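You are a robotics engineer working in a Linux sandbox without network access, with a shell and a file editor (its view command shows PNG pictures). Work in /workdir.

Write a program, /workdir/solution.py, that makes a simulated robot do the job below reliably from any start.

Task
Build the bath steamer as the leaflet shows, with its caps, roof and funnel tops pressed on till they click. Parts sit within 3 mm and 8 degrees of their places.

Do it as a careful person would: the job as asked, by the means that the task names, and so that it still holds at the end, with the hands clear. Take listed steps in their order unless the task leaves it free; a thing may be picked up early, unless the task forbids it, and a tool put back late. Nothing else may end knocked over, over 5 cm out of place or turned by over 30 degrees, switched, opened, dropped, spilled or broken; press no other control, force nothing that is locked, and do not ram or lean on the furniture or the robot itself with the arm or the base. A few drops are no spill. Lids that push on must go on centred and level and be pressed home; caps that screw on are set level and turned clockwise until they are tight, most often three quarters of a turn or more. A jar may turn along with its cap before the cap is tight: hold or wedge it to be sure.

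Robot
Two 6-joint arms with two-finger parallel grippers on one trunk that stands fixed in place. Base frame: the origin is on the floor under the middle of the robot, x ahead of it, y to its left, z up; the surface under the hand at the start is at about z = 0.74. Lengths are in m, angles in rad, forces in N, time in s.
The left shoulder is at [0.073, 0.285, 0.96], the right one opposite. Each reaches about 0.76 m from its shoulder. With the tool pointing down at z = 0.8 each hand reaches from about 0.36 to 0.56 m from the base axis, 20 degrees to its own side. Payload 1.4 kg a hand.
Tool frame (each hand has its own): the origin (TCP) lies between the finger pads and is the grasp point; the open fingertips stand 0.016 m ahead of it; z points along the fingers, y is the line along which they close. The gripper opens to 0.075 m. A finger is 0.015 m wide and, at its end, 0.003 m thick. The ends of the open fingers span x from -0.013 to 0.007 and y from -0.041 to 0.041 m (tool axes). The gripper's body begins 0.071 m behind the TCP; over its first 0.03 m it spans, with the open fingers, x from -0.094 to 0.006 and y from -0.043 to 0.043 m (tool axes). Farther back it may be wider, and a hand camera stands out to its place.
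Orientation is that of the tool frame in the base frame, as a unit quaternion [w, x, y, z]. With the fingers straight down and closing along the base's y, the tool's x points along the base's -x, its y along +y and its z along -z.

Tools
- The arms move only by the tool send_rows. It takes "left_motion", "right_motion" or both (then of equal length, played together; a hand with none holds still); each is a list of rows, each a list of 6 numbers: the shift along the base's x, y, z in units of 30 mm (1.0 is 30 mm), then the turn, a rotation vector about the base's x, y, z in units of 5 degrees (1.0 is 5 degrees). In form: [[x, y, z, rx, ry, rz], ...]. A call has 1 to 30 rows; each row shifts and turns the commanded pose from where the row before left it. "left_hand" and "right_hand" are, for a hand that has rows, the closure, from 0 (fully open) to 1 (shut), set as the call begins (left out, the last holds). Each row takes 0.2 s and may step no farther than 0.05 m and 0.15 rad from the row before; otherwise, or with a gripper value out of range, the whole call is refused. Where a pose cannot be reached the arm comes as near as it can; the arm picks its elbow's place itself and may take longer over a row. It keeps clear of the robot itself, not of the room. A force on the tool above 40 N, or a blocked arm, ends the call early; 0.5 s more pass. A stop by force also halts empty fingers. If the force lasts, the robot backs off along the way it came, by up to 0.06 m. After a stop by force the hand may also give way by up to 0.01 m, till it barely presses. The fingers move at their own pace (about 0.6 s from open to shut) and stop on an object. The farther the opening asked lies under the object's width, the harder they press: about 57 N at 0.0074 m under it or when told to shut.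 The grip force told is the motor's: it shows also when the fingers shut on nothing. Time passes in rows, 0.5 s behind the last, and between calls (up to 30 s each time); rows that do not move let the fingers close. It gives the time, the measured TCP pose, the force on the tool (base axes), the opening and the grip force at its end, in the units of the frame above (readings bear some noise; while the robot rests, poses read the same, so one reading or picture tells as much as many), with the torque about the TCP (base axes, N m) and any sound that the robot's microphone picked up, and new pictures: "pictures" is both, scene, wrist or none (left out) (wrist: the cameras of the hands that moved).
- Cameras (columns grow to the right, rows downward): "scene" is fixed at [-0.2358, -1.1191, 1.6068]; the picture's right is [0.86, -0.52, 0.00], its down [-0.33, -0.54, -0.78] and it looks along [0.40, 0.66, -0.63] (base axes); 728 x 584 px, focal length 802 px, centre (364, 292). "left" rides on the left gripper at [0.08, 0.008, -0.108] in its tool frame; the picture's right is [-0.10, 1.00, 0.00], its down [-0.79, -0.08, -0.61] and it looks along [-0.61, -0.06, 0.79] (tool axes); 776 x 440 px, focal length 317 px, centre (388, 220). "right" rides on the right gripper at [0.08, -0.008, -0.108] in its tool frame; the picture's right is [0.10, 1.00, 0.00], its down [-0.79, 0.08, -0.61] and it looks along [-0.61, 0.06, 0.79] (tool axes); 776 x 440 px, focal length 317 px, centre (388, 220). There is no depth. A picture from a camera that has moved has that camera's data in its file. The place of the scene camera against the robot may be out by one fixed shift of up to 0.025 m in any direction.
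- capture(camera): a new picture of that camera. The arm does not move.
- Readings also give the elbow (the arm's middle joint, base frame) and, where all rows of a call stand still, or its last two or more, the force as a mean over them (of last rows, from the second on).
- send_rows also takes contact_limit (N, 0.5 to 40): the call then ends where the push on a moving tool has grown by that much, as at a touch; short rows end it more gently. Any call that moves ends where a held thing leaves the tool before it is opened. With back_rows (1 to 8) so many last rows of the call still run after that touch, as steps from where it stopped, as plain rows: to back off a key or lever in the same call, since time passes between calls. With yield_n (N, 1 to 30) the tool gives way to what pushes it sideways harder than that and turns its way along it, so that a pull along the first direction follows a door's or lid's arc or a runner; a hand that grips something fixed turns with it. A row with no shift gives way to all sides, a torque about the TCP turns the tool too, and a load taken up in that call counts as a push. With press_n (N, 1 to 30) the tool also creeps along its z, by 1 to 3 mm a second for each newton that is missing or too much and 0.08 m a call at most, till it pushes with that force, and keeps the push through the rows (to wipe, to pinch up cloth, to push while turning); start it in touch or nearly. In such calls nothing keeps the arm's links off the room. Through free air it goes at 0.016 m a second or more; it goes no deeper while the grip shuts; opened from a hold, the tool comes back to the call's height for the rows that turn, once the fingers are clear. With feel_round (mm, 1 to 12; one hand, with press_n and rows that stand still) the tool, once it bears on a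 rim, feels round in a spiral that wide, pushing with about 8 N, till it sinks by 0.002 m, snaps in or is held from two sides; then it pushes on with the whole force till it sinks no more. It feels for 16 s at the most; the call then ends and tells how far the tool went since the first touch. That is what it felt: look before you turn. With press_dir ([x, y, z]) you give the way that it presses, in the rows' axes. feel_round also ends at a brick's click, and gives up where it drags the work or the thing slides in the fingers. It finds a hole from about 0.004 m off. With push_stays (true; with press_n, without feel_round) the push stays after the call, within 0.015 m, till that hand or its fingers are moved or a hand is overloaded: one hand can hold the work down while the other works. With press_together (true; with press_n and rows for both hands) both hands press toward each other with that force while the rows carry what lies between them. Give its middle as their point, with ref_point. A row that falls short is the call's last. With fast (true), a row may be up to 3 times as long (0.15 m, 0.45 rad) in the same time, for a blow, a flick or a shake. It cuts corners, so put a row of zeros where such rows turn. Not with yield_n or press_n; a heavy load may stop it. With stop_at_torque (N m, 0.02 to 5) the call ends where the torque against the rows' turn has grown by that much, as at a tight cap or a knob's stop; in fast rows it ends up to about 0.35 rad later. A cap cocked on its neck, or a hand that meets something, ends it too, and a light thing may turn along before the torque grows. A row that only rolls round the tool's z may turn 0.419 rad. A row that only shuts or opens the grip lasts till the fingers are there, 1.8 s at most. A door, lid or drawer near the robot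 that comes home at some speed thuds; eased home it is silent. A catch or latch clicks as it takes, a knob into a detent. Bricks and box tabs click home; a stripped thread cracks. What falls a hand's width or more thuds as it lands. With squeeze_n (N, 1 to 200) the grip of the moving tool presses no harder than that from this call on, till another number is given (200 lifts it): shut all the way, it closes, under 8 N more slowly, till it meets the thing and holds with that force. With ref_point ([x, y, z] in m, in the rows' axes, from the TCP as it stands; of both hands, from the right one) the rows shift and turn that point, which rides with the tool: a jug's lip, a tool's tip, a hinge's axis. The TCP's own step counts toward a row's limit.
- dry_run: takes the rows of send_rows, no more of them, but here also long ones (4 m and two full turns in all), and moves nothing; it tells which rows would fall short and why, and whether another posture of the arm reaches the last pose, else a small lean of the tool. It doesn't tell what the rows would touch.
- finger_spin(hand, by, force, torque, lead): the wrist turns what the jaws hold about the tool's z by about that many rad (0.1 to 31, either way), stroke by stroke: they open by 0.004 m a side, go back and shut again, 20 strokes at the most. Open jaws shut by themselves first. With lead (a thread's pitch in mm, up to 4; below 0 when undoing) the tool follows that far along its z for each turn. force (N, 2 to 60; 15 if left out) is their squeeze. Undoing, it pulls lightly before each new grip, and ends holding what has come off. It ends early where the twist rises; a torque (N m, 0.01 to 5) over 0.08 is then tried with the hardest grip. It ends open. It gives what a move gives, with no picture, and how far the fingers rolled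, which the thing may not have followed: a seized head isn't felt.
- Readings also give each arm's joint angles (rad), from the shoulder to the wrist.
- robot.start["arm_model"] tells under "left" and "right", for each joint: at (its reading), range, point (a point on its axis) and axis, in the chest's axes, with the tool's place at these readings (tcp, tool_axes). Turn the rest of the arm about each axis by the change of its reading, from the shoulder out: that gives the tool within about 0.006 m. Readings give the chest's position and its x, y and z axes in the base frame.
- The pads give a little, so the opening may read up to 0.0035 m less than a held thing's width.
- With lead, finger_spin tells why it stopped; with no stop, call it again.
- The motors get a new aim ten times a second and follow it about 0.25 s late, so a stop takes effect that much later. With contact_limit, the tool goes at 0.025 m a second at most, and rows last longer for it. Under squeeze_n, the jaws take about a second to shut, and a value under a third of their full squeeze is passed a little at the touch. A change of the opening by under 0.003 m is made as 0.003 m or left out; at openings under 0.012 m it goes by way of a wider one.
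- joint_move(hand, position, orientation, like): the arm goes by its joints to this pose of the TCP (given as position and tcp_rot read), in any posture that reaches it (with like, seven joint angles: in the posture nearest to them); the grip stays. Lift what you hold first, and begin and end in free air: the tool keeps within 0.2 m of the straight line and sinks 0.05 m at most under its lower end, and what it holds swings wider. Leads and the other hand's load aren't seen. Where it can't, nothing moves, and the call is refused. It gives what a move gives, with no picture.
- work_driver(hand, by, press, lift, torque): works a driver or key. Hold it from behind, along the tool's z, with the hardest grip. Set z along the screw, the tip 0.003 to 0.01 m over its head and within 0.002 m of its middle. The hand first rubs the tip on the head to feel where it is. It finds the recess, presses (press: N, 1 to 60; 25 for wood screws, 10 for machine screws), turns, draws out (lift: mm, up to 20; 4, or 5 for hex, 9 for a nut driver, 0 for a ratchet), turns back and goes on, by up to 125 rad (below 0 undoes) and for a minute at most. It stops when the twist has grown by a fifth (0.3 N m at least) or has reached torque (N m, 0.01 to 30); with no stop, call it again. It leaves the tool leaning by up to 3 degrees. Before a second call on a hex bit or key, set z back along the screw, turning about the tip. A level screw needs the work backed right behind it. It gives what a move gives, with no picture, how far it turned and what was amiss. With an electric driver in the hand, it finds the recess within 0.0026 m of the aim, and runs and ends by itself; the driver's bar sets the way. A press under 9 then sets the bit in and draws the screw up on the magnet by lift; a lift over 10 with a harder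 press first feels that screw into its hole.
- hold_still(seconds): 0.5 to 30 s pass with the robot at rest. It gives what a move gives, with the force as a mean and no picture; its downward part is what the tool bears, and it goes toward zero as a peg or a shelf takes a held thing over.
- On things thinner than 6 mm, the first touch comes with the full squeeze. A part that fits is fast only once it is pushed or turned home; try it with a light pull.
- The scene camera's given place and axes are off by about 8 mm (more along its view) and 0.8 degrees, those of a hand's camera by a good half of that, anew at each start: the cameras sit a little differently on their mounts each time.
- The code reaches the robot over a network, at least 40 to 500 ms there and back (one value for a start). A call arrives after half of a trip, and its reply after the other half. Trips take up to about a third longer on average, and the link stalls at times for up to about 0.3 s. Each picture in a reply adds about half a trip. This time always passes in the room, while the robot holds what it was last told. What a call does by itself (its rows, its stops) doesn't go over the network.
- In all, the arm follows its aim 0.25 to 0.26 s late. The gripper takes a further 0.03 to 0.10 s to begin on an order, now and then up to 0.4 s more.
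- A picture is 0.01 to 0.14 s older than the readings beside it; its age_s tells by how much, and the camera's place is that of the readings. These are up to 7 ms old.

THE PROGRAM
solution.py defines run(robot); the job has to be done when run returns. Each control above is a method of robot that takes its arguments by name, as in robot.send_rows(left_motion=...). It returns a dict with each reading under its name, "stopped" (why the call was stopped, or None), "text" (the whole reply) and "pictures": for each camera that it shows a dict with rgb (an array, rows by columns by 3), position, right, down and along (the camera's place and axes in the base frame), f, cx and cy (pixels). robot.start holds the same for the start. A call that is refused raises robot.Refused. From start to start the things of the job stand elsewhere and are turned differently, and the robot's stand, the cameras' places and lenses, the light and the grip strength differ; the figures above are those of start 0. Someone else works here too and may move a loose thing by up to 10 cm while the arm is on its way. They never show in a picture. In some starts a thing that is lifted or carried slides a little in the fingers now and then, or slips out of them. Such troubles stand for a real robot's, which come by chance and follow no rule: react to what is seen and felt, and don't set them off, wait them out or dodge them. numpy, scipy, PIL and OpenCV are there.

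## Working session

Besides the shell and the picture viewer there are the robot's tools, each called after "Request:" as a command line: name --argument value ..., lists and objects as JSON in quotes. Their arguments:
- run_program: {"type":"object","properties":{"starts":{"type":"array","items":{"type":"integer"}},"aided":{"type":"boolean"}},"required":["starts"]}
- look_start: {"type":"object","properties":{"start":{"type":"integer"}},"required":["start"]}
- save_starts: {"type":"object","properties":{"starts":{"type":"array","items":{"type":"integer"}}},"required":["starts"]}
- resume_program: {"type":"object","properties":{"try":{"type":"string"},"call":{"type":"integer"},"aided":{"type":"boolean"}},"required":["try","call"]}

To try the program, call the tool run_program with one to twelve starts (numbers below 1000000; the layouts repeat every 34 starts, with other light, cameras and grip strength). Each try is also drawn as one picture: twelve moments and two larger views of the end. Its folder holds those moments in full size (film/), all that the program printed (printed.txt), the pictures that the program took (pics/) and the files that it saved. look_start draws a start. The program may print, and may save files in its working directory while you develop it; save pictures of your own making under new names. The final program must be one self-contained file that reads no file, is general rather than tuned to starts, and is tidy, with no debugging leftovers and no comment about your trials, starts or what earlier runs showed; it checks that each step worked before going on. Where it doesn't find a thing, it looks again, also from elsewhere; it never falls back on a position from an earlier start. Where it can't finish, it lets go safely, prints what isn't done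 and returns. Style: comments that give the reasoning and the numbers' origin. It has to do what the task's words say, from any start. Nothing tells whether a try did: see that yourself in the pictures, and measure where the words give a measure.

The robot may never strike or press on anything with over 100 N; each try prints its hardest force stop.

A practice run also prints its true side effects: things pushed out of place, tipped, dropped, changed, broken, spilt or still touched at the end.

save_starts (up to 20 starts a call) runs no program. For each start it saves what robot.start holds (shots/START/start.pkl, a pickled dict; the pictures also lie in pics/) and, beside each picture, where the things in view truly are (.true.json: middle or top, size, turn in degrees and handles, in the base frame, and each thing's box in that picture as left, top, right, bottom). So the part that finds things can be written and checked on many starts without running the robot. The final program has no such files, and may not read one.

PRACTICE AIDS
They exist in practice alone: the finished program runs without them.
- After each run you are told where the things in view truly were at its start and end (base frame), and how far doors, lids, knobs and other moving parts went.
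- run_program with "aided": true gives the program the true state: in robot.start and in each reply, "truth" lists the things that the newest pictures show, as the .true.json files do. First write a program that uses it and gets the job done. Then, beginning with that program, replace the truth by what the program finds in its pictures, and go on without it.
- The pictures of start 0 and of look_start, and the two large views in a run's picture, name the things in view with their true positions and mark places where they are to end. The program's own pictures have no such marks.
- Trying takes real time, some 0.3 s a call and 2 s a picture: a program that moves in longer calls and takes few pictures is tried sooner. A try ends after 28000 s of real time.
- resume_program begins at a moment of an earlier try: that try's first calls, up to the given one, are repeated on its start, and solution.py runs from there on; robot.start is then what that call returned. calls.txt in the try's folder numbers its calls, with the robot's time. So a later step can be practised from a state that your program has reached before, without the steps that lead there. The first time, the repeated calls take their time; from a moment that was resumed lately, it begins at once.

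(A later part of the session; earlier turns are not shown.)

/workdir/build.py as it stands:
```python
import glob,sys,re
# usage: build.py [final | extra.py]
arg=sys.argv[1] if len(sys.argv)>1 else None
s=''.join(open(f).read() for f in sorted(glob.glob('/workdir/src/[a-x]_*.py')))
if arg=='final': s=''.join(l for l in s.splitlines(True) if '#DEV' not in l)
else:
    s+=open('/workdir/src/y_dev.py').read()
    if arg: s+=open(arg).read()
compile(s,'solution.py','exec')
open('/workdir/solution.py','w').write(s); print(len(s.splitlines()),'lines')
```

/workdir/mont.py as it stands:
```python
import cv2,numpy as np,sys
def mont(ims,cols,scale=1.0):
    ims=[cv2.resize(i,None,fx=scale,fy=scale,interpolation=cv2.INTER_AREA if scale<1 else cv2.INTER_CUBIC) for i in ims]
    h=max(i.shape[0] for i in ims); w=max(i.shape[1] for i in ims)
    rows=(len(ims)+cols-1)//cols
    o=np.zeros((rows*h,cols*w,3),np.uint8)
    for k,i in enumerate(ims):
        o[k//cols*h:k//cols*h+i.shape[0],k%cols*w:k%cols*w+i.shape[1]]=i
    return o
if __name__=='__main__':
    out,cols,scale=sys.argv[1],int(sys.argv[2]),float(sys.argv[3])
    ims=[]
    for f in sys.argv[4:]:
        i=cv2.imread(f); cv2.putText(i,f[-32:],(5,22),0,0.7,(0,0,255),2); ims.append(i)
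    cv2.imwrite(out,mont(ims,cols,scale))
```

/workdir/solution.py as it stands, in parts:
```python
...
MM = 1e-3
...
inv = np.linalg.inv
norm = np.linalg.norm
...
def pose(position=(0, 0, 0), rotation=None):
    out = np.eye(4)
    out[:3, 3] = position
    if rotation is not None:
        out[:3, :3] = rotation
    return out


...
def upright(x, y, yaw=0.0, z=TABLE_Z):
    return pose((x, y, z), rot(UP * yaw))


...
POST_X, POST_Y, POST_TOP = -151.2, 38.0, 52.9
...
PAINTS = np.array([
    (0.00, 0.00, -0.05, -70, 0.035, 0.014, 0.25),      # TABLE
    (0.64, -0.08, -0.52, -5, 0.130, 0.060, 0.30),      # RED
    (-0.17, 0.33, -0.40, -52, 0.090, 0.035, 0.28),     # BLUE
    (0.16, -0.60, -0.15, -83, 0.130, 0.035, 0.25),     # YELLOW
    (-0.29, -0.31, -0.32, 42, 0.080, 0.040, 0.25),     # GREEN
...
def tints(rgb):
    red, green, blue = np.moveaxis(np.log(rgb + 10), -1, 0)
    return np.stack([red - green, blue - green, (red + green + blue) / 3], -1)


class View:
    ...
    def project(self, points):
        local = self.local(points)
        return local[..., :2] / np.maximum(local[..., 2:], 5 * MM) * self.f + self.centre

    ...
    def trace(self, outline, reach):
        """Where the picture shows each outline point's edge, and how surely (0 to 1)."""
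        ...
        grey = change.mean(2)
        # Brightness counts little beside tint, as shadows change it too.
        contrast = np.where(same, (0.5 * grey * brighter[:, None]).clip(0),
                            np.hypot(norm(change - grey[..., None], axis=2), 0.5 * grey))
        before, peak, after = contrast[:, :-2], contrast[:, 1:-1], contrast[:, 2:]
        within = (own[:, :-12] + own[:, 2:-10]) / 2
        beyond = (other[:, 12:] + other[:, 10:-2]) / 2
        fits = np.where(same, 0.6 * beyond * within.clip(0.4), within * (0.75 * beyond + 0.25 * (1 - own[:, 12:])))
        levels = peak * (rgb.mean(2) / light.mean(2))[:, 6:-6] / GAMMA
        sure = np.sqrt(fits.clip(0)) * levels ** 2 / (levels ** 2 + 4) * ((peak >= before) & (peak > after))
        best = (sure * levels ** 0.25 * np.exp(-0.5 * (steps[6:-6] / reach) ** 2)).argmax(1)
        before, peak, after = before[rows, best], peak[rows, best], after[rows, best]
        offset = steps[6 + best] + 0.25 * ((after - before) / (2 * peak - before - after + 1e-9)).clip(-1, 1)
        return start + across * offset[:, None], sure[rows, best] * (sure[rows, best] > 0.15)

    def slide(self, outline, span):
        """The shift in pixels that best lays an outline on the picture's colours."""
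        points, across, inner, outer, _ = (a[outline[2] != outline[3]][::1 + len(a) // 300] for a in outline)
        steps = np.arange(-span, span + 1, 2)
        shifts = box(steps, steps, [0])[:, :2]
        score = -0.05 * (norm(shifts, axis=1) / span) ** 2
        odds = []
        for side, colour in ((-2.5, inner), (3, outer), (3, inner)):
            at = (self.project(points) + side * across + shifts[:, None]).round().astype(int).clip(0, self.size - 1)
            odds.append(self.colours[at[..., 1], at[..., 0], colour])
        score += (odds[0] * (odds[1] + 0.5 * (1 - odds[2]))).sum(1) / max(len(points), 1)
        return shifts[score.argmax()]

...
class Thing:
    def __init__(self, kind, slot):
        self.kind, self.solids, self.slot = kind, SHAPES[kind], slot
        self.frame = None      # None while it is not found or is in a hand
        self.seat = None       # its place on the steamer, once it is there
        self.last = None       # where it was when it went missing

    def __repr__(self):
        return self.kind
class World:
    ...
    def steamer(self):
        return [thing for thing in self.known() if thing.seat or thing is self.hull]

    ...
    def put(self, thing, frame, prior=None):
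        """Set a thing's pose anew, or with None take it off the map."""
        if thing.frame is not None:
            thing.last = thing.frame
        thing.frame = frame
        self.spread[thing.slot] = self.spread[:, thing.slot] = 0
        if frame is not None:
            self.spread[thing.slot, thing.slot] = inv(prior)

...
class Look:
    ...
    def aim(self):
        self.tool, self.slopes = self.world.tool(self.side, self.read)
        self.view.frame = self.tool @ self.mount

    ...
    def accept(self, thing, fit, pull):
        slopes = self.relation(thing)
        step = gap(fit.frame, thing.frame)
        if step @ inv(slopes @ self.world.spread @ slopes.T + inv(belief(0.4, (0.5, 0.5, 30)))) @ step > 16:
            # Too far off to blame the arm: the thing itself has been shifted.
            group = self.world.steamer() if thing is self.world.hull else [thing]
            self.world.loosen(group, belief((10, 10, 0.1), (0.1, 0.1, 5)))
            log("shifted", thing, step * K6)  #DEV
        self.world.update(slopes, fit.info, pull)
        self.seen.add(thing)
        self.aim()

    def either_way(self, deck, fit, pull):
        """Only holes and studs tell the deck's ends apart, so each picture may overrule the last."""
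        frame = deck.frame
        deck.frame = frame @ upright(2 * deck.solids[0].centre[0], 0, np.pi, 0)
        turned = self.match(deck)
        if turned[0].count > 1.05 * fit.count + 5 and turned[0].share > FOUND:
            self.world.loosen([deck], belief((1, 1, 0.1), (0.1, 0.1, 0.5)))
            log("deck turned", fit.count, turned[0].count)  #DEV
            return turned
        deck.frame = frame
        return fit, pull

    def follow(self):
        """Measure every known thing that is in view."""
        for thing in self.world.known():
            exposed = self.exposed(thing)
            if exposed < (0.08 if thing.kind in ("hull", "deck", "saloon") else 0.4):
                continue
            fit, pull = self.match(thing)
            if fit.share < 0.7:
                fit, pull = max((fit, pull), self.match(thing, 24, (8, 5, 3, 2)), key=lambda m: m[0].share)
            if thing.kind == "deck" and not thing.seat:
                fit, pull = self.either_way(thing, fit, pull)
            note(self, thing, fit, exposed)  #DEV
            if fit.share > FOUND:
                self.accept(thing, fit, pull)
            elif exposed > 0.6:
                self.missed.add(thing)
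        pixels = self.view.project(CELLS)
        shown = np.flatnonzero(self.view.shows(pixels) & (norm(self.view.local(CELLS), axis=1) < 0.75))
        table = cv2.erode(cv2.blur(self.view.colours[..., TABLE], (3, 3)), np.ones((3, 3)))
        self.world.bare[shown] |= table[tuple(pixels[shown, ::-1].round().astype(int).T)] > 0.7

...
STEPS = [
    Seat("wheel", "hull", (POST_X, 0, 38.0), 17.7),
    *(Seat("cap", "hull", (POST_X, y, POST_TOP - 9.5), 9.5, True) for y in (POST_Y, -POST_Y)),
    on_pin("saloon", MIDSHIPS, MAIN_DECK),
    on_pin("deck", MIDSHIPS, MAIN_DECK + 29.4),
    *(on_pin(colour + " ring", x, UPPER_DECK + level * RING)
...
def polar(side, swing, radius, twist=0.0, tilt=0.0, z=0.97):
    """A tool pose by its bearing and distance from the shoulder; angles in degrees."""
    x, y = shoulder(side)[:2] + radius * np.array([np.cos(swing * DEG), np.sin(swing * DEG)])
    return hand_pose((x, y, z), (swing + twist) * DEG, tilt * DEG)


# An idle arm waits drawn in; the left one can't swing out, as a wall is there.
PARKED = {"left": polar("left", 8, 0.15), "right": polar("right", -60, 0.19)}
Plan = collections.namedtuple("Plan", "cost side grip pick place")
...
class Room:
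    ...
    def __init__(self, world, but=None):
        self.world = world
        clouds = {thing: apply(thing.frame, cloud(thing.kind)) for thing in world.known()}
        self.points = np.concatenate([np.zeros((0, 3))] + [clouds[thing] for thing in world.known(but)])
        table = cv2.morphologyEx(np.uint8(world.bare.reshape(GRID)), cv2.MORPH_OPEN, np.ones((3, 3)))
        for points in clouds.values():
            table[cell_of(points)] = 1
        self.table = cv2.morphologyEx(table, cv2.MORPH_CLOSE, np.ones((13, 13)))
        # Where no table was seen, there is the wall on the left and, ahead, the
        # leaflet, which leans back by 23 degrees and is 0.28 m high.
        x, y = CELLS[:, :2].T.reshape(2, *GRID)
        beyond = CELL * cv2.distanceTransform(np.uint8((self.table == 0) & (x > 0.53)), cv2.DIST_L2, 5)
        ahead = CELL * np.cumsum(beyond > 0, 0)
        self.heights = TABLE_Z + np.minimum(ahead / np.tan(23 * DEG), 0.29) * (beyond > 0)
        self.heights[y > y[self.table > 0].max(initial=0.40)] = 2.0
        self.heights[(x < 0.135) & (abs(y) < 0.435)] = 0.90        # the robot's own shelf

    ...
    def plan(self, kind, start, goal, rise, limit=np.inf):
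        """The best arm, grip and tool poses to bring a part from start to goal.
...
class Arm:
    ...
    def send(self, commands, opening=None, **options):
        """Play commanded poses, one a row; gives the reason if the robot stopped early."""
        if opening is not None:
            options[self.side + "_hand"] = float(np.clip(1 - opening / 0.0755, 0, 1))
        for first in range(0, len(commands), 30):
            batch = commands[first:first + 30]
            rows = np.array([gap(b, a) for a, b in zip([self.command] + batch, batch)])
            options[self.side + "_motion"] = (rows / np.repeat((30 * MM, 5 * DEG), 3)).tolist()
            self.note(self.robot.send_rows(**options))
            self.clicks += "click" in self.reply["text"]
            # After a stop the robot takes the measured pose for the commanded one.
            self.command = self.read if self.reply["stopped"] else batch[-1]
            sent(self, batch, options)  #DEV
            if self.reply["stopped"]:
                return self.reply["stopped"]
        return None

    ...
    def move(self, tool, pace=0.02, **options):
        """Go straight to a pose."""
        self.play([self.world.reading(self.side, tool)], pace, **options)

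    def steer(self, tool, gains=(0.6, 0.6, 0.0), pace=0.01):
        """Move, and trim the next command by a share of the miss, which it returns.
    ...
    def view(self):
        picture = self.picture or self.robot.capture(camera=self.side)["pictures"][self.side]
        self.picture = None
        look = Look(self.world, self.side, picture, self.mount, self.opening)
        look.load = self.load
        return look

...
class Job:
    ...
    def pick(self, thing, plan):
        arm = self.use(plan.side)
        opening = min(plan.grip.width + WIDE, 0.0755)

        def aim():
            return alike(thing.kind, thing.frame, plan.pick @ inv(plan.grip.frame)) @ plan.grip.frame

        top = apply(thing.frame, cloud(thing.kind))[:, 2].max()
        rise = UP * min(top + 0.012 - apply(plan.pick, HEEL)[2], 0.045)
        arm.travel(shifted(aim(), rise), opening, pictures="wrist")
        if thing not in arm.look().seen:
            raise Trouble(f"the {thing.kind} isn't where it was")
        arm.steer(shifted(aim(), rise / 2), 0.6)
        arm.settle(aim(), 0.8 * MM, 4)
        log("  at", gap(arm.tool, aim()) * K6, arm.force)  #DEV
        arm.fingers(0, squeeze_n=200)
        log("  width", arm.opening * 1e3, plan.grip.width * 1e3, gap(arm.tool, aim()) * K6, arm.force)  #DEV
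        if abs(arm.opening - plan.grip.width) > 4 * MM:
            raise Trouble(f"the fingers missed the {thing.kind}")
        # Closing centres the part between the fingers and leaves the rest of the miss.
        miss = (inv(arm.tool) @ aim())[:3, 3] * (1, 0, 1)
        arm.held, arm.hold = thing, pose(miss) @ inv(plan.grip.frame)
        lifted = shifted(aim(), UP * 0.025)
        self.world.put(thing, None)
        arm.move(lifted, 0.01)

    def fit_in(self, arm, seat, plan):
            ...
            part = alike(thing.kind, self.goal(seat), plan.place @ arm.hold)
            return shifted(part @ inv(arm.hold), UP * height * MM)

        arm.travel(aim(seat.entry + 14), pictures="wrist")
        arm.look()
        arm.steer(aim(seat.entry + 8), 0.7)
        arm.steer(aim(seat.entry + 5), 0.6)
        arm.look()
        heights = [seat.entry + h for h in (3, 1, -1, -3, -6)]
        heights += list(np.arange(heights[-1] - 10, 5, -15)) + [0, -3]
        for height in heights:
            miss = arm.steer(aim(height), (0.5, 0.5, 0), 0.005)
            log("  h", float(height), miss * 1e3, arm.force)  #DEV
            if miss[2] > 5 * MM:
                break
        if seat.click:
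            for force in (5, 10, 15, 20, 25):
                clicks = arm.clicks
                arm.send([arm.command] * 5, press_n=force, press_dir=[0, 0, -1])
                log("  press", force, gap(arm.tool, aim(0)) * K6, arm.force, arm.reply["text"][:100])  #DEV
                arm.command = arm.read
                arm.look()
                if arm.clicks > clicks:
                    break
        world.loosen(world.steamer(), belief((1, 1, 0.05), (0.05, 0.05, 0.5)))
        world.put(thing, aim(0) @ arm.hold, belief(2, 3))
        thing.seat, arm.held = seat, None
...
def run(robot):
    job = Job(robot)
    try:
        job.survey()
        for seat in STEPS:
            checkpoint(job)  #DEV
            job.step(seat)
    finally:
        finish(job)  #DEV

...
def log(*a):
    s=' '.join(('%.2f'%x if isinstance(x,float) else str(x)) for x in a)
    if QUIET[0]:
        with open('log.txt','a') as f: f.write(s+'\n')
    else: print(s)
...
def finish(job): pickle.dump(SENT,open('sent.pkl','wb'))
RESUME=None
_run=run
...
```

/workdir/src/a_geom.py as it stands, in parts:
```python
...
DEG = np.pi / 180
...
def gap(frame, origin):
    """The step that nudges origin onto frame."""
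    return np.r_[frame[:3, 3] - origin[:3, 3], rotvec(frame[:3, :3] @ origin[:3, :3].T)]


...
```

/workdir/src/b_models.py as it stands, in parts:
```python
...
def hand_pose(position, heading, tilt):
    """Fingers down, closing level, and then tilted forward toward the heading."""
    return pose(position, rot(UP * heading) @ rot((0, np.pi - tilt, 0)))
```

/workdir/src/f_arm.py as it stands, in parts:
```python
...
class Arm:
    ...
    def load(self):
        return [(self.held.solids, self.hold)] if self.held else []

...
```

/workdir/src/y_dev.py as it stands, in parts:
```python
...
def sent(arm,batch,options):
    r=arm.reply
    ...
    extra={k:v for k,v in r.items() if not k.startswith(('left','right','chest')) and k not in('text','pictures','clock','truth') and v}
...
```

View /workdir/v/a.png

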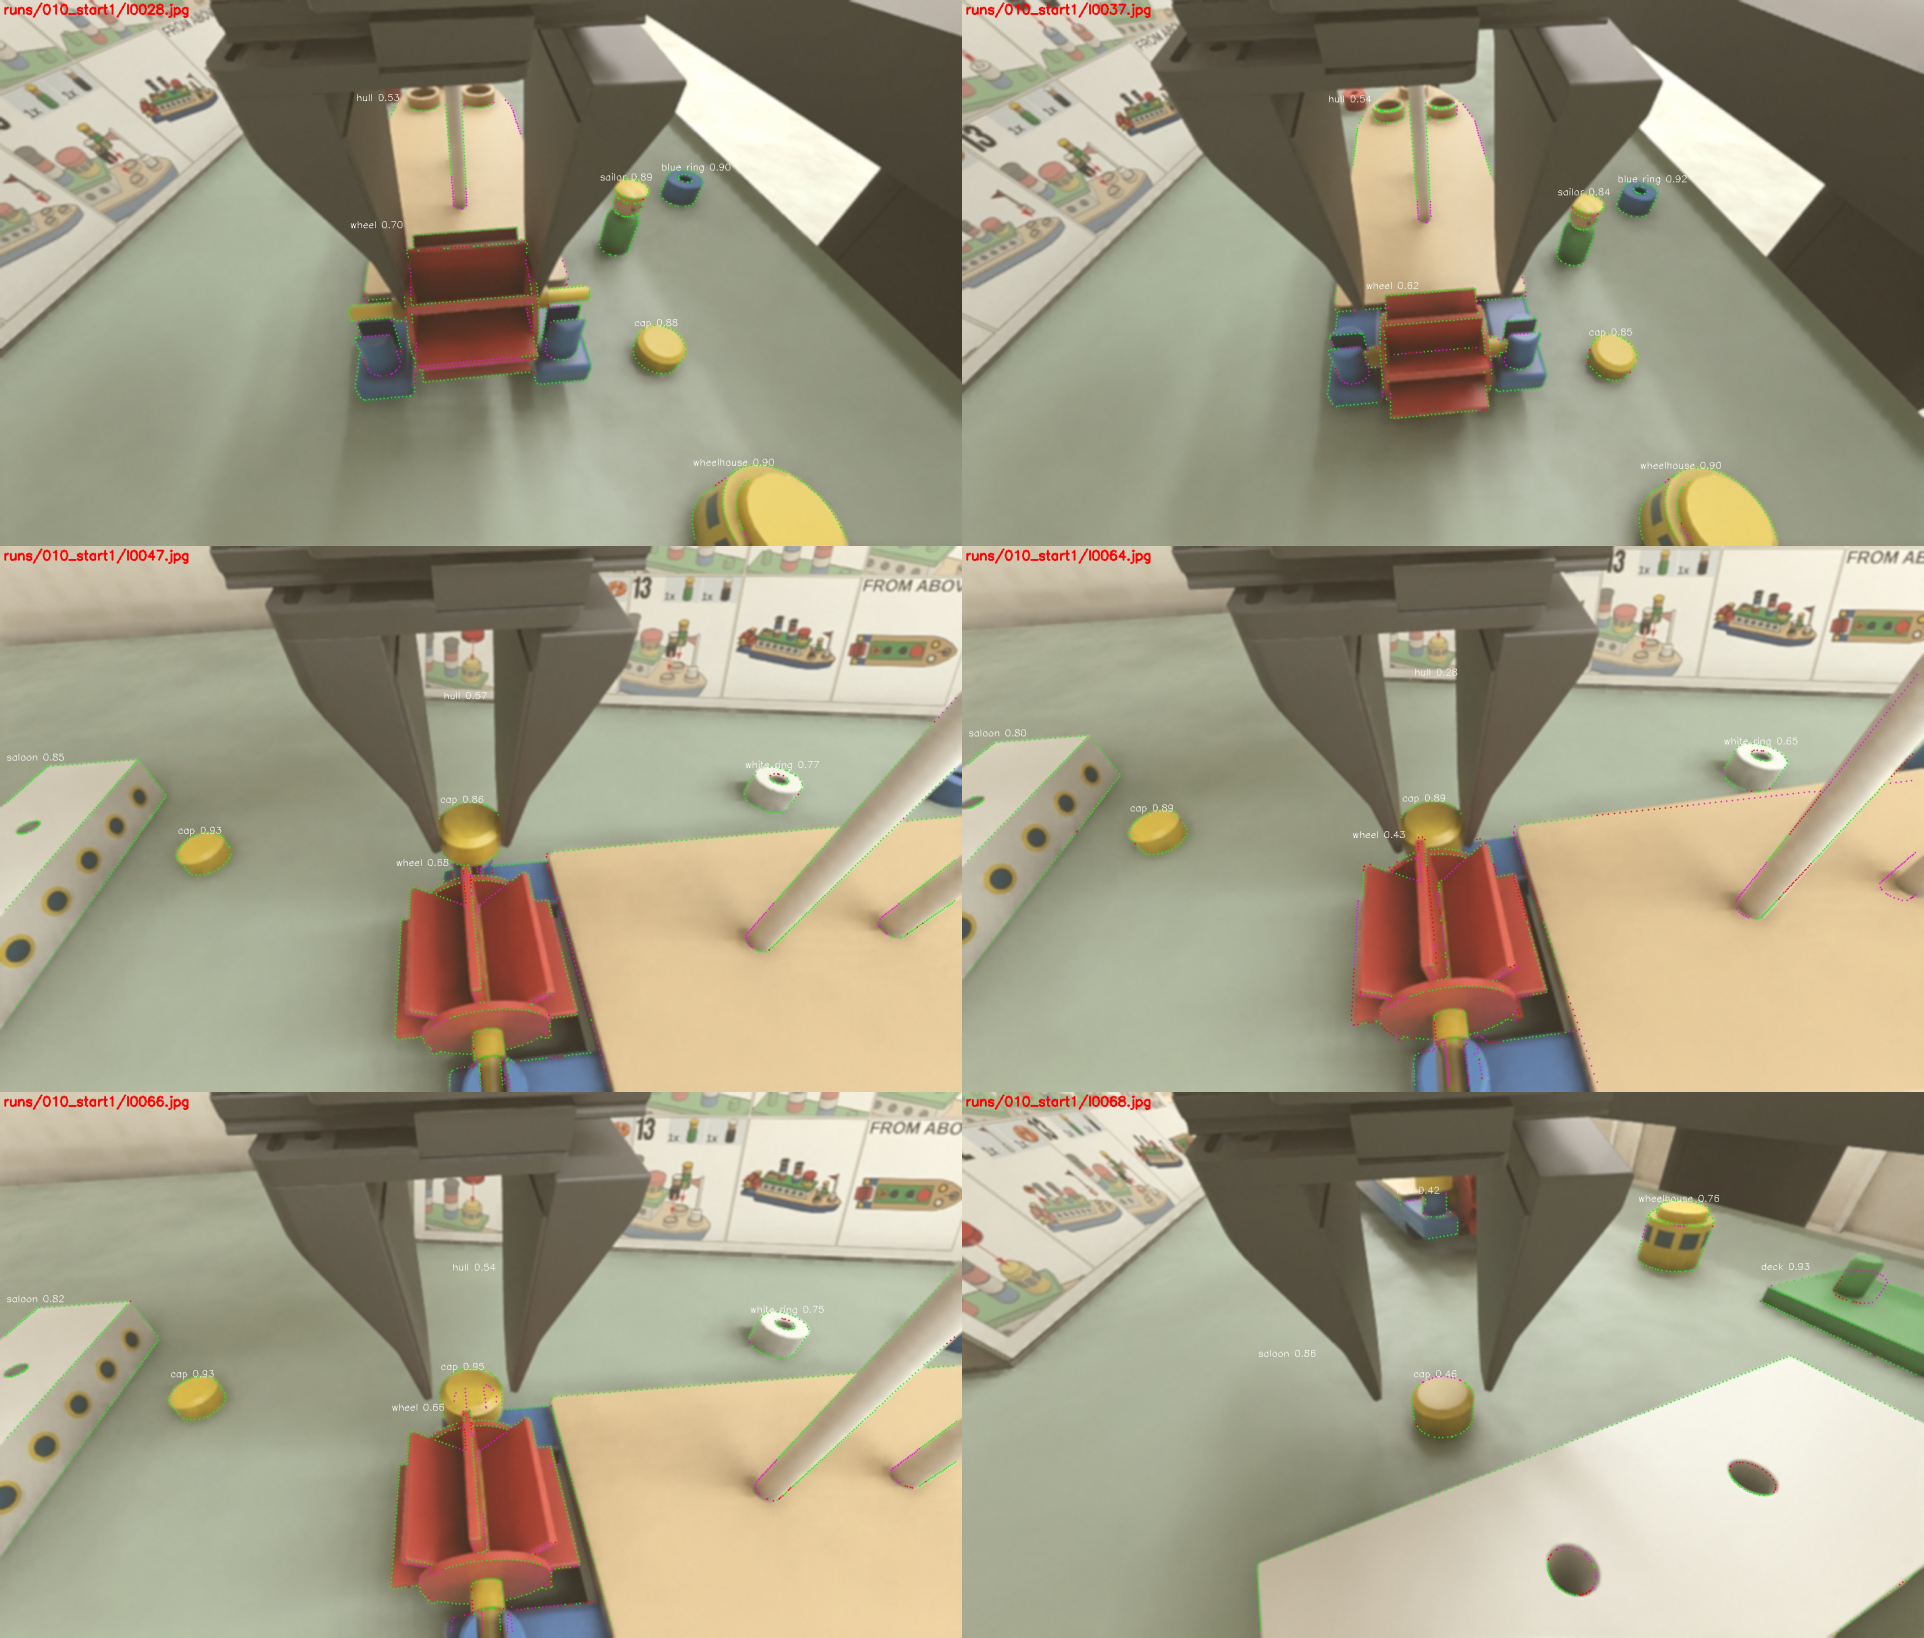

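```bash
cd /workdir && ls -l --time-style=full-iso runs/008_start*/pics/00[19]_left.png runs/008*/log.pkl | cut -c30-; python3 - <<'E'
def sub(f,*pairs):
    s=open(f).read()
    for a,b in zip(pairs[::2],pairs[1::2]):
        assert s.count(a)==1,(s.count(a),a); s=s.replace(a,b)
    open(f,'w').write(s)
import inspect
open('ed.py','w').write('''def sub(f,*pairs):
    f='/workdir/src/'+[x for x in __import__('os').listdir('/workdir/src') if x.startswith(f+'_')][0]
    s=open(f).read()
    for a,b in zip(pairs[::2],pairs[1::2]):
        if isinstance(a,tuple):
            assert s.count(a[0])==1,(s.count(a[0]),a)
            i=s.index(a[0]); j=s.index(a[1],i+1) if a[1] else len(s); s=s[:i]+b+s[j:]
        else:
            assert s.count(a)==1,(s.count(a),a); s=s.replace(a,b)
    open(f,'w').write(s)
''')
from ed import sub
sub('c','''        levels = peak''','''        # Glare and shade can change a colour past knowing, but the step across
        # the edge still goes the right way.
        tint = tints(rgb) * (1, 1, 0.35)
        step, due = tint[:, 11:-1] - tint[:, 1:-11], (PAINTS[outer] - PAINTS[inner])[:, None, :3] * (1, 1, 0.35)
        agrees = (step * due).sum(2) / (norm(step, axis=2) * norm(due, axis=2) + 1e-3)
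        fits = np.maximum(fits, 0.5 * agrees.clip(0) ** 2)
        levels = peak''',
'''    def slide(self''','''    def support(self, bodies, others):
        """The number of outline points that the picture bears out, less what chance gives."""
        outline = self.outline(bodies, others)
        if not len(outline[0]):
            return 0.0
        seen, sure = self.trace(outline, 2)
        return (sure * (norm(seen - self.project(outline[0]), axis=1) < 1.3) - 0.25).sum()

    def slide(self''')
sub('d',('    def either_way','    def follow'),'''    def tell_ends(self, deck, frame):
        """Only holes and studs tell the deck's ends apart, so every picture gets a vote."""
        turn = upright(2 * deck.solids[0].centre[0], 0, np.pi, 0)
        others = self.others(deck) + [(deck.solids[:1], frame)]
        deck.votes += np.subtract(*(self.view.support([(deck.solids[1:], f)], others) for f in (frame, frame @ turn)))
        log("deck votes", deck.votes)  #DEV
        if deck.votes < 0:
            deck.frame, deck.votes = deck.frame @ turn, -deck.votes

''','''            if thing.kind == "deck" and not thing.seat:
                fit, pull = self.either_way(thing, fit, pull)
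''','','''                self.accept(thing, fit, pull)
            elif''','''                self.accept(thing, fit, pull)
                if thing.kind == "deck" and not thing.seat:
                    self.tell_ends(thing, fit.frame)
            elif''','''when it went missing
''','''when it went missing
        self.votes = 0.0       # for its lying this way round
''','''        thing.frame = frame
        self.spread[thing.slot] =''','''        thing.frame, thing.votes = frame, 0.0
        self.spread[thing.slot] =''')
sub('e','polar("left", 8, 0.15)','polar("left", 0, 0.15)','initial=0.40','initial=0.42','(POST_X, 0, 38.0), 17.7','(POST_X, 0, 39.5), 16.2','(POST_X, y, POST_TOP - 9.5), 9.5','(POST_X, y, POST_TOP - 6), 6')
sub('f','self.clicks += "click" in self.reply["text"]','self.clicks += any(sound in str(self.reply.get("heard")) for sound in ("snap", "click"))')
sub('g','''pose(miss) @ inv(plan.grip.frame)''','''pose(miss) @ inv(aim()) @ thing.frame''',
'''        heights = [seat.entry + h for''','''        clicks = arm.clicks
        heights = [seat.entry + h for''',
('        if seat.click:','        world.loosen'),'''        while seat.click and arm.clicks == clicks and arm.force[2] < 28 and height > -25:
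            height -= 2
            miss = arm.steer(aim(height), (0.5, 0.5, 0), 0.005)
            log("  p", float(height), miss * 1e3, arm.force)  #DEV
        arm.move(aim(height + miss[2] / MM), 0.005)
''','''        for seat in STEPS:
''','''        for seat in STEPS[len(job.world.steamer()) - 1:]:
''')
E
cat > resume.py <<'E'
import sys,zlib,base64,os,pickle,numpy as np
os.system('python3 /workdir/build.py '+' '.join(sys.argv[2:]))
s=open('/workdir/solution.py').read()
open('/workdir/solution.py','w').write(s.replace('RESUME=None','RESUME=%r'%base64.b64encode(zlib.compress(open(sys.argv[1],'rb').read()))))
E
python3 t3.py runs/008_start23 runs/008_start3 | grep -E "shifted|missing|votes|\+" | cut -c1-150 | tr '\n' '|'; python3 build.py
```

```text
3755 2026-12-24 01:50:41.910782104 +0000 runs/008_start23/log.pkl
3064 1970-01-01 00:00:00.000000000 +0000 runs/008_start23/pics/001_left.png
8274 1970-01-01 00:00:00.000000000 +0000 runs/008_start23/pics/009_left.png
6272 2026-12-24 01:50:43.250782044 +0000 runs/008_start3/log.pkl
0761 1970-01-01 00:00:00.000000000 +0000 runs/008_start3/pics/001_left.png
0 left 0.20 0.36 +deck:0.87 +deck:0.87 +roof:0.75 +wheelho:0.81 +captain:0.77 +blue ri:0.95 +white r:0.74 +funnel :0.94 +funnel :0.40 +cap:0.95 +funne|0 right 0.23 0.14 +red rin:0.83 +blue ri:0.96 +white r:0.79 +funnel :0.94|deck votes -0.10|1 right 0.27 0.09 +captain:0.89 +lifebuo:0.72|deck votes -11.75|2 left 0.29 0.27 +wheel:0.65 +wheel:0.65 +red rin:0.84|deck votes 41.07|4 left 0.36 0.42 +hull:0.81 +hull:0.37 +wheel:0.74 +wheel:0.75 +cap:0.89|deck votes 63.64|deck votes 82.45|6 left 0.33 0.09 +saloon:0.88 +saloon:0.88|6 right 0.41 0.04 +sailor:0.88|deck votes 113.42|7 right 0.42 0.12 +mast:0.62 +mast:0.74 +mast:0.63|deck votes 17.16|deck votes 27.96|deck votes 56.58|deck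 votes 85.54|deck votes 108.20|deck votes 126.79|deck votes 158.03|hull [-1.2 -1.1  0.1 -0.4]; wheel [-0.4 -0.8  0.1  0.1]; saloon [-1.1 -1.3 -0.1 -0.1]; deck [-1.3  1.4 -0.1  0.3]; wheelhouse [-1.8 -0.6  0.1]; lifebu|0 left 0.19 0.51 +deck:0.86 +deck:0.84 +wheel:0.72 +wheel:0.65 +wheel:0.40 +wheelho:0.86 +mast:0.38 +mast:0.50 +mast:0.36 +mast:0.69 +lifebuo:0.60 +re|0 right 0.20 0.41 +mast:0.58 +mast:0.56 +mast:0.73 +mast:0.59 +sailor:0.84 +lifebuo:0.70 +red rin:0.87 +white r:0.54 +funnel :0.92 +funnel :0.96 +cap:|deck votes -5.34|1 right 0.31 0.21 +captain:0.75|deck votes -10.77|2 left 0.27 0.05 +cap:0.91|2 right 0.39 0.25 +white r:0.51 +white r:0.51|deck votes 24.72|3 left 0.36 0.11 +saloon:0.80 +saloon:0.81|3 right 0.24 0.12 +captain:0.84 +white r:0.78 +red rin:0.82|deck votes 45.38|4 left 0.40 0.03 +roof:0.73|4 right 0.38 0.23 +hull:0.92 +roof:0.68|deck votes 69.03|deck votes 70.02|deck votes 98.21|6 right 0.40 0.03 +roof:0.69|deck votes 114.16|9 right 0.28 0.03 +white r:0.84|deck votes 5.10|deck votes 28.18|deck votes 43.85|deck votes 59.24|deck votes 79.91|deck votes 103.43|deck votes 104.42|deck votes 132.62|deck votes 147.64|hull [-9.3 -2.6 -0.   0.8]; wheel [ -10.6   -2.     0.1 -179.4]; saloon [-11.1  -0.5   0.1   0.3]; deck [-10.5  -1.2  -0.    0.8]; wheelhouse [-10.8  |1402 lines
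```

Request:
run_program --starts '[1]'

```text
start 1: the program crashed; ended at 361 s after 214 calls; force stops 0; side effects: ut boat ring10 is still touched; picture: runs/011_start1/film.png
truly, at the start (base frame, m): steamer hull middle [0.399, -0.069, 0.806], turned -92.0 degrees; paddle wheel middle [0.222, 0.067, 0.766], turned 180.0 degrees; saloon middle [0.487, 0.299, 0.755], turned 178.0 degrees; upper deck middle [0.294, 0.31, 0.753], turned 84.0 degrees; wheelhouse middle [0.311, 0.158, 0.757], turned 2.0 degrees; lifebuoy middle [0.514, -0.387, 0.745], turned -38.0 degrees; red funnel ring middle [0.307, -0.174, 0.748], turned 57.0 degrees; blue funnel ring middle [0.491, -0.217, 0.748], turned -94.0 degrees; white funnel ring middle [0.251, -0.217, 0.748], turned 116.0 degrees; white funnel ring middle [0.504, -0.109, 0.748], turned -3.0 degrees; blue funnel ring middle [0.234, -0.052, 0.748], turned -99.0 degrees; red funnel ring middle [0.456, -0.267, 0.748], turned 81.0 degrees; toy captain middle [0.37, -0.282, 0.763], turned -151.0 degrees; toy sailor middle [0.302, -0.005, 0.763], turned -162.0 degrees; mast middle [0.5, -0.447, 0.788], turned 180.0 degrees; bearing cap middle [0.505, 0.223, 0.746], turned 149.0 degrees
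truly, at the end (base frame, m): steamer hull middle [0.399, -0.07, 0.806], turned -92.0 degrees; paddle wheel middle [0.405, 0.081, 0.78], turned 88.0 degrees; saloon middle [0.401, -0.043, 0.791], turned 88.0 degrees; upper deck middle [0.401, -0.046, 0.819], turned -92.0 degrees; wheelhouse middle [0.311, 0.158, 0.757], turned 2.0 degrees; lifebuoy middle [0.514, -0.387, 0.745], turned -38.0 degrees; red funnel ring middle [0.401, -0.017, 0.823], turned -26.0 degrees; blue funnel ring middle [0.399, -0.067, 0.823], turned -108.0 degrees; white funnel ring middle [0.254, -0.212, 0.748], turned 130.0 degrees; white funnel ring middle [0.401, -0.017, 0.839], turned 19.0 degrees; blue funnel ring middle [0.234, -0.052, 0.748], turned -99.0 degrees; red funnel ring middle [0.456, -0.267, 0.748], turned 81.0 degrees; toy captain middle [0.37, -0.282, 0.763], turned -151.0 degrees; toy sailor middle [0.302, -0.005, 0.763], turned -162.0 degrees; mast middle [0.5, -0.447, 0.788], turned 180.0 degrees; bearing cap middle [0.368, 0.083, 0.792], turned -104.0 degrees
Traceback (most recent call last):
  File "solution.py", line 1401, in run
    try: _run(Counted(robot))
         ~~~~^^^^^^^^^^^^^^^^
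  File "solution.py", line 1343, in run
    job.step(seat)
    ~~~~~~~~^^^^^^
  File "solution.py", line 1321, in step
    self.pick(thing, plan)
    ~~~~~~~~~^^^^^^^^^^^^^
  File "solution.py", line 1274, in pick
    raise Trouble(f"the fingers missed the {thing.kind}")
<run_path>.Trouble: the fingers missed the white ring
```

```bash
cd /workdir; grep -v -E "^  (at|h [1-9][0-9])|votes" runs/011_start1/log.txt | cut -c1-120 | tr -s ' ' | head -250
```

```text
shifted roof [ 2.8 5.7 -6.2 0.6 -0.7 -0.3]
shifted captain [-1. 3.6 -1.4 0.2 -0.2 -2.1]
shifted white ring [ 0.7 3.6 -0.7 0. -0.1 -1.4]
missing []
wheel left 1.83 call 19
 width 43.00 44.20 [-0.2 -0.1 -0.4 0. -0.1 -0.1] [0.7 0. 0.8]
 hold 0.80 [-0.1 -0. 0.6 -0.1 0.2 -0.3]
 hold 0.74 [-0.1 -0. 0. -0.1 0. -0. ]
 h 0.00 [-0.2 0.3 0.9] [-0.4 -1. 0.5]
 h -3.00 [-0.5 0.7 1.8] [0. 0.8 4.2]
 sits [-0. 0.1 0.1 -0. -0.2 0.3]
cap left 0.29 call 40
 width 21.60 22.60 [-0.3 -0. -0.9 -0.1 0.2 -0.1] [-0.9 1. 0.8]
 hold 0.92 [ 0.5 0. -0.2 0. -0.9 -0. ]
 hold 0.90 [ 0. -0. -0. 0. -0.1 -0. ]
 h 9.00 [0.4 0.5 0.9] [ 0.5 -0.5 0.1]
 h 7.00 [-0.1 0.3 0.7] [-2.5 0.4 -0.1]
 h 5.00 [0.4 0.4 0.7] [-2.8 0.7 0.3]
 h 3.00 [-0.4 -0.1 1.1] [-1. 0.8 1.1]
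 h 0.00 [-0.3 -0.1 1.8] [-1.8 0.2 0.8]
 h 0.00 [-0.3 -0.1 1.8] [-1.1 0.3 1. ]
 h -3.00 [-0. 0. 3.4] [-2.3 1.8 3.6]
 ! 58 {'heard': 'snap'}
 p -5.00 [-0.4 0. 4.1] [-2.9 1.8 4.9]
 sits [-1. 0.2 0.7 0.2 1. -0. ]
cap left 0.70 call 61
 look 63 hull:0.54
 width 21.40 22.60 [ 0.5 -0.6 -0.6 0.2 0. -0. ] [-2.4 0.3 0.6]
 hold 0.89 [-0.5 0. -0.1 -0. -0.3 0. ]
 hold 0.84 [ 0. 0. -0.1 -0. -0.3 0. ]
 h 9.00 [-0.3 0.4 -0.2] [-0.6 1.7 0.8]
 h 7.00 [ 0.5 -0.5 -0.2] [ 0.1 -0.3 0.7]
 h 5.00 [ 0.1 -0.1 -0.1] [0.3 0.9 0.5]
 h 3.00 [-0.1 0.1 -0.5] [-2.1 1.8 0.5]
 h 0.00 [-0.4 -0.3 0.2] [-0.5 0.5 0.9]
 h 0.00 [-0.1 0.2 0. ] [ 0.5 -0.6 3. ]
 h -3.00 [-0.3 0.4 2.2] [-2.2 2.6 7.8]
 ! 80 {'heard': 'snap'}
 p -5.00 [0.2 1.3 3.2] [-0.4 1.5 8. ]
 sits [-1.6 0.2 1.3 -0.2 -0.5 0. ]
saloon left 0.96 call 83
 width 51.50 52.00 [ 1.3 -0.6 -0.3 0. 0. -0. ] [-0.3 -1.1 0.4]
 hold 0.72 [-0.6 -0.1 0.1 0.2 0.1 -0.2]
 look 92 white ring:0.51
 hold 0.81 [-0. 0. 0. -0. -0. -0.]
 look 95 white ring:0.47
 h 5.80 [ 0.2 -0.3 0.4] [-0.4 0. 0.6]
 h 0.00 [ 0.2 -0.2 0.5] [0.3 0.2 0. ]
 h -3.00 [ 0. -0.5 2.2] [-0.1 1. 3.9]
 look 111 white ring:0.48
 sits [ 0.5 -0.4 0.1 -0.2 0.4 0.2]
deck left 0.99 call 111
 width 56.90 57.80 [ 0.1 -0.6 -0.7 -0.1 -0.2 -0.2] [ 0.4 -0.4 -1. ]
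 hold 0.81 [-0.2 0. 0.9 -0.3 -0. -0.2]
 look 120 white ring:0.54
 hold 0.80 [-0. 0. 0. -0.1 0. 0. ]
 h 6.40 [ 0. -0.4 0.2] [-1.3 1.3 -1.2]
 h 0.00 [ 0.2 -0.6 0.2] [ 0.5 -0.2 3.5]
 h -3.00 [ 0. -0.4 2.7] [ 1.3 -1.4 7. ]
 look 137 white ring:0.49
 sits [ 0.6 -0.5 0.7 -0.1 0.1 0.2]
red ring right 1.92 call 137
shifted cap [ 1.6 -2.8 -0.9 0.1 -0.4 -0.3]
 width 23.80 24.60 [ 0.2 -0.7 0.1 -0.1 -0.2 -0.2] [-0.6 0.3 0.2]
 hold 0.91 [-0. -0. 0. -0.1 -2.5 0. ]
 hold 0.93 [-0. 0. 0. -0.1 -0.5 0. ]
 h 0.00 [-0.4 0.3 1. ] [ 0.1 -0.8 4.7]
 h -3.00 [ 0.1 -0.7 3.4] [1.5 1.5 9.9]
 sits [-0.2 0.3 0.7 -0.3 -0.4 0. ]
blue ring right 1.90 call 161
 width 23.20 24.60 [ 0. 0.2 0.3 -0.1 -0.1 -0.1] [-0.6 -0.3 3.2]
 hold 0.92 [-0.5 0.1 0.1 -0.1 -2.2 0. ]
 hold 0.93 [-0. -0. -0. -0.1 -0.6 0. ]
 h 0.00 [-0. 0.1 1. ] [0.9 0.8 6.6]
 h -3.00 [-0.2 0.1 3.4] [ 2.2 1.6 10.4]
 sits [-0.2 -0.2 0.5 -0.3 -0.1 0. ]
white ring right 1.63 call 183
 width 23.80 24.60 [-0.4 -0.1 -1.5 -0.1 -0.3 0. ] [ 2.7 1.5 -0.3]
 hold 0.29 [-1.9 -0.1 -0.1 0. -1.1 0. ]
 look 192 white ring:0.29 saloon:0.51
 hold 0.38 [-2. 0. -0.1 -0. -1.5 -0. ]
 look 195 white ring:0.38 saloon:0.51
 h 0.00 [-0. -0.2 1.2] [0.3 0.7 1.1]
 h -3.00 [-0.1 0.1 3.4] [0.9 1.2 8.3]
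 look 207 saloon:0.50
 sits [ 0.3 -0.7 2.2 1.5 1.4 -0. ]
white ring right 1.76 call 207
 width 0.00 24.60 [-0.4 -0.4 13.5 0. 0.2 0.5] [-0.1 -0.3 3.3]
real 470.70 cpu 45.77 calls 214
```

```bash
cd /workdir && ls runs/011_start1/*.jpg | tail -8; tail -5 runs/011_start1/log.txt; python3 mont.py v/a.png 2 .62 $(ls runs/011_start1/l0*.jpg | tail -5 | sed 2d)
```

```text
runs/011_start1/l0167.jpg
runs/011_start1/l0170.jpg
runs/011_start1/l0183.jpg
runs/011_start1/l0184.jpg
runs/011_start1/l0192.jpg
runs/011_start1/l0195.jpg
runs/011_start1/l0207.jpg
runs/011_start1/l0208.jpg
  sits [ 0.3 -0.7  2.2  1.5  1.4 -0. ]
white ring right 1.76 call 207
  at [ 0.  -0.5 13.1  0.2  0.   0.5] [-0.4 -0.1  0.3]
  width 0.00 24.60 [-0.4 -0.4 13.5  0.   0.2  0.5] [-0.1 -0.3  3.3]
real 470.70 cpu 45.77 calls 214
```

View /workdir/v/a.png

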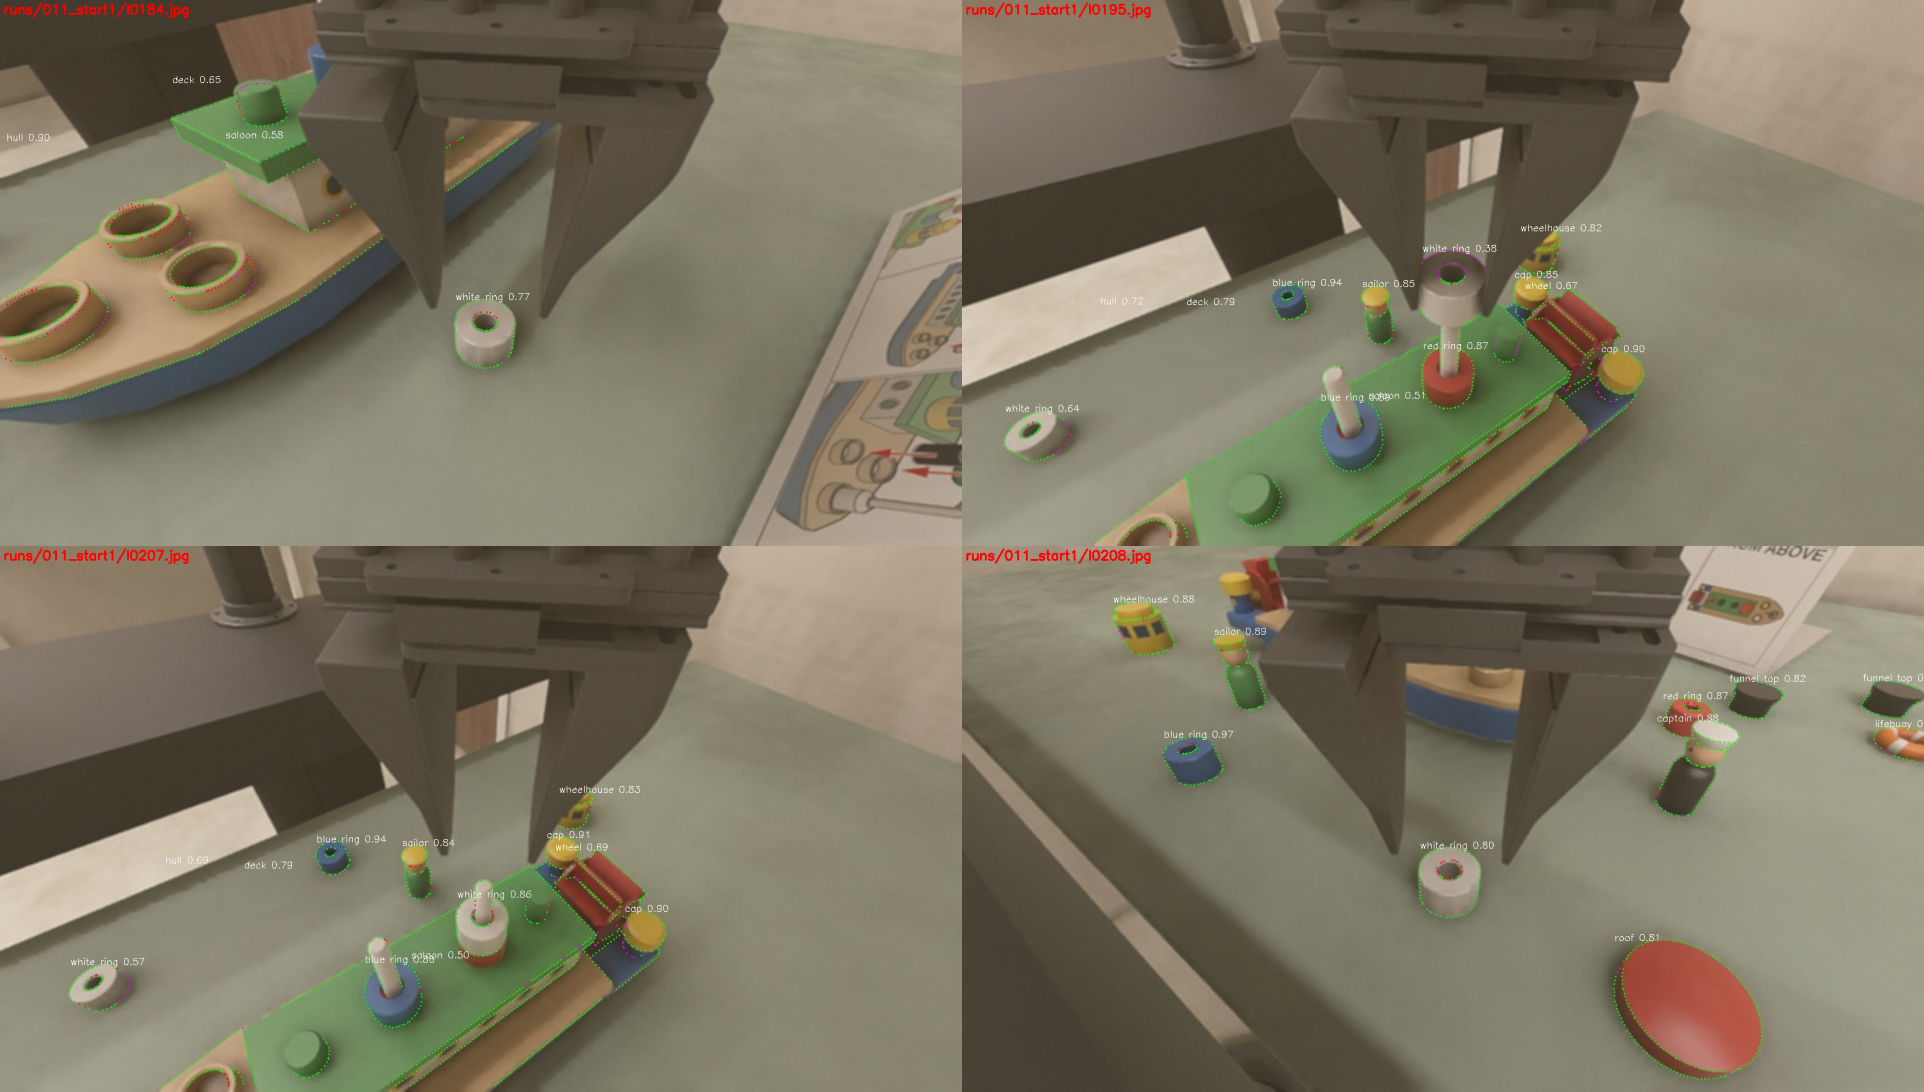

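```bash
cd /workdir && python3 - <<'E'
import pickle
S=pickle.load(open('runs/011_start1/sent.pkl','rb'))
print([(s['n'],l) for s in S for l in s['text'].splitlines() if 'reach' in l])
E
cat > x_dry.py <<'E'

def run(robot):
    s='right'; r=robot.start; L=[]
    T0=pose(r[s+'_position'],Rotation.from_quat(np.roll(r[s+'_tcp_rot'],-1)).as_matrix())
    def dry(P,tag):
        rows=np.array([gap(b,a) for a,b in zip([T0]+P,P)]); t=time.time()
        r=robot.dry_run(right_motion=(rows/np.repeat([.03,5*DEG],3)).tolist()); L.append((tag,P,r,time.time()-t))
    for y,z,h,t in((-.21,.757,35,10),(-.21,.757,0,0),(-.21,.757,90,0),(-.1,.757,90,20),(-.21,.757,0,30),(-.21,.8,0,30),(-.05,.757,0,0),(-.55,.757,-50,0),(-.55,.757,-90,20),(-.21,.757,0,50),(-.21,.757,0,-30),(.1,.757,70,10)):
        dry([hand_pose((x,y,z),h*DEG,t*DEG) for x in np.arange(.40,.115,-.01)],(y,z,h,t))
    for t in (0,30,55): dry([polar(s,0,r+t*.004,0,t,.757) for r in np.arange(.44,.53,.004)],t)
    pickle.dump(L,open('log.pkl','wb'))
E
python3 build.py x_dry.py
```

```text
[(210, "right hand out of reach, approached as far as the arm can: row 1 (row 1: the arm would meet the robot's body; short by 0.007 m and 0.0 rad)"), (211, "right hand out of reach, approached as far as the arm can: row 1 (row 1: the arm would meet the robot's body; short by 0.009 m and 0.0 rad)")]
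1413 lines
```

Request:
resume_program --try "runs/011_start1" --call 3

```text
start 1: the program ran to its end; ended at 11 s after 15 calls; force stops 0; side effects: none; picture: runs/012_start1/film.png
truly, at the start (base frame, m): steamer hull middle [0.399, -0.069, 0.806], turned -92.0 degrees; paddle wheel middle [0.222, 0.067, 0.766], turned 180.0 degrees; saloon middle [0.487, 0.299, 0.755], turned 178.0 degrees; upper deck middle [0.294, 0.31, 0.753], turned 84.0 degrees; wheelhouse middle [0.311, 0.158, 0.757], turned 2.0 degrees; lifebuoy middle [0.514, -0.387, 0.745], turned -38.0 degrees; red funnel ring middle [0.307, -0.174, 0.748], turned 57.0 degrees; blue funnel ring middle [0.491, -0.217, 0.748], turned -94.0 degrees; white funnel ring middle [0.251, -0.217, 0.748], turned 116.0 degrees; white funnel ring middle [0.504, -0.109, 0.748], turned -3.0 degrees; blue funnel ring middle [0.234, -0.052, 0.748], turned -99.0 degrees; red funnel ring middle [0.456, -0.267, 0.748], turned 81.0 degrees; toy captain middle [0.37, -0.282, 0.763], turned -151.0 degrees; toy sailor middle [0.302, -0.005, 0.763], turned -162.0 degrees; mast middle [0.5, -0.447, 0.788], turned 180.0 degrees; bearing cap middle [0.505, 0.223, 0.746], turned 149.0 degrees
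truly, at the end (base frame, m): steamer hull middle [0.399, -0.069, 0.806], turned -92.0 degrees; paddle wheel middle [0.222, 0.067, 0.766], turned 180.0 degrees; saloon middle [0.487, 0.299, 0.755], turned 178.0 degrees; upper deck middle [0.294, 0.31, 0.753], turned 84.0 degrees; wheelhouse middle [0.311, 0.158, 0.757], turned 2.0 degrees; lifebuoy middle [0.514, -0.387, 0.745], turned -38.0 degrees; red funnel ring middle [0.307, -0.174, 0.748], turned 57.0 degrees; blue funnel ring middle [0.491, -0.217, 0.748], turned -94.0 degrees; white funnel ring middle [0.251, -0.217, 0.748], turned 116.0 degrees; white funnel ring middle [0.504, -0.109, 0.748], turned -3.0 degrees; blue funnel ring middle [0.234, -0.052, 0.748], turned -99.0 degrees; red funnel ring middle [0.456, -0.267, 0.748], turned 81.0 degrees; toy captain middle [0.37, -0.282, 0.763], turned -151.0 degrees; toy sailor middle [0.302, -0.005, 0.763], turned -162.0 degrees; mast middle [0.5, -0.447, 0.788], turned 180.0 degrees; bearing cap middle [0.505, 0.223, 0.746], turned 149.0 degrees
```

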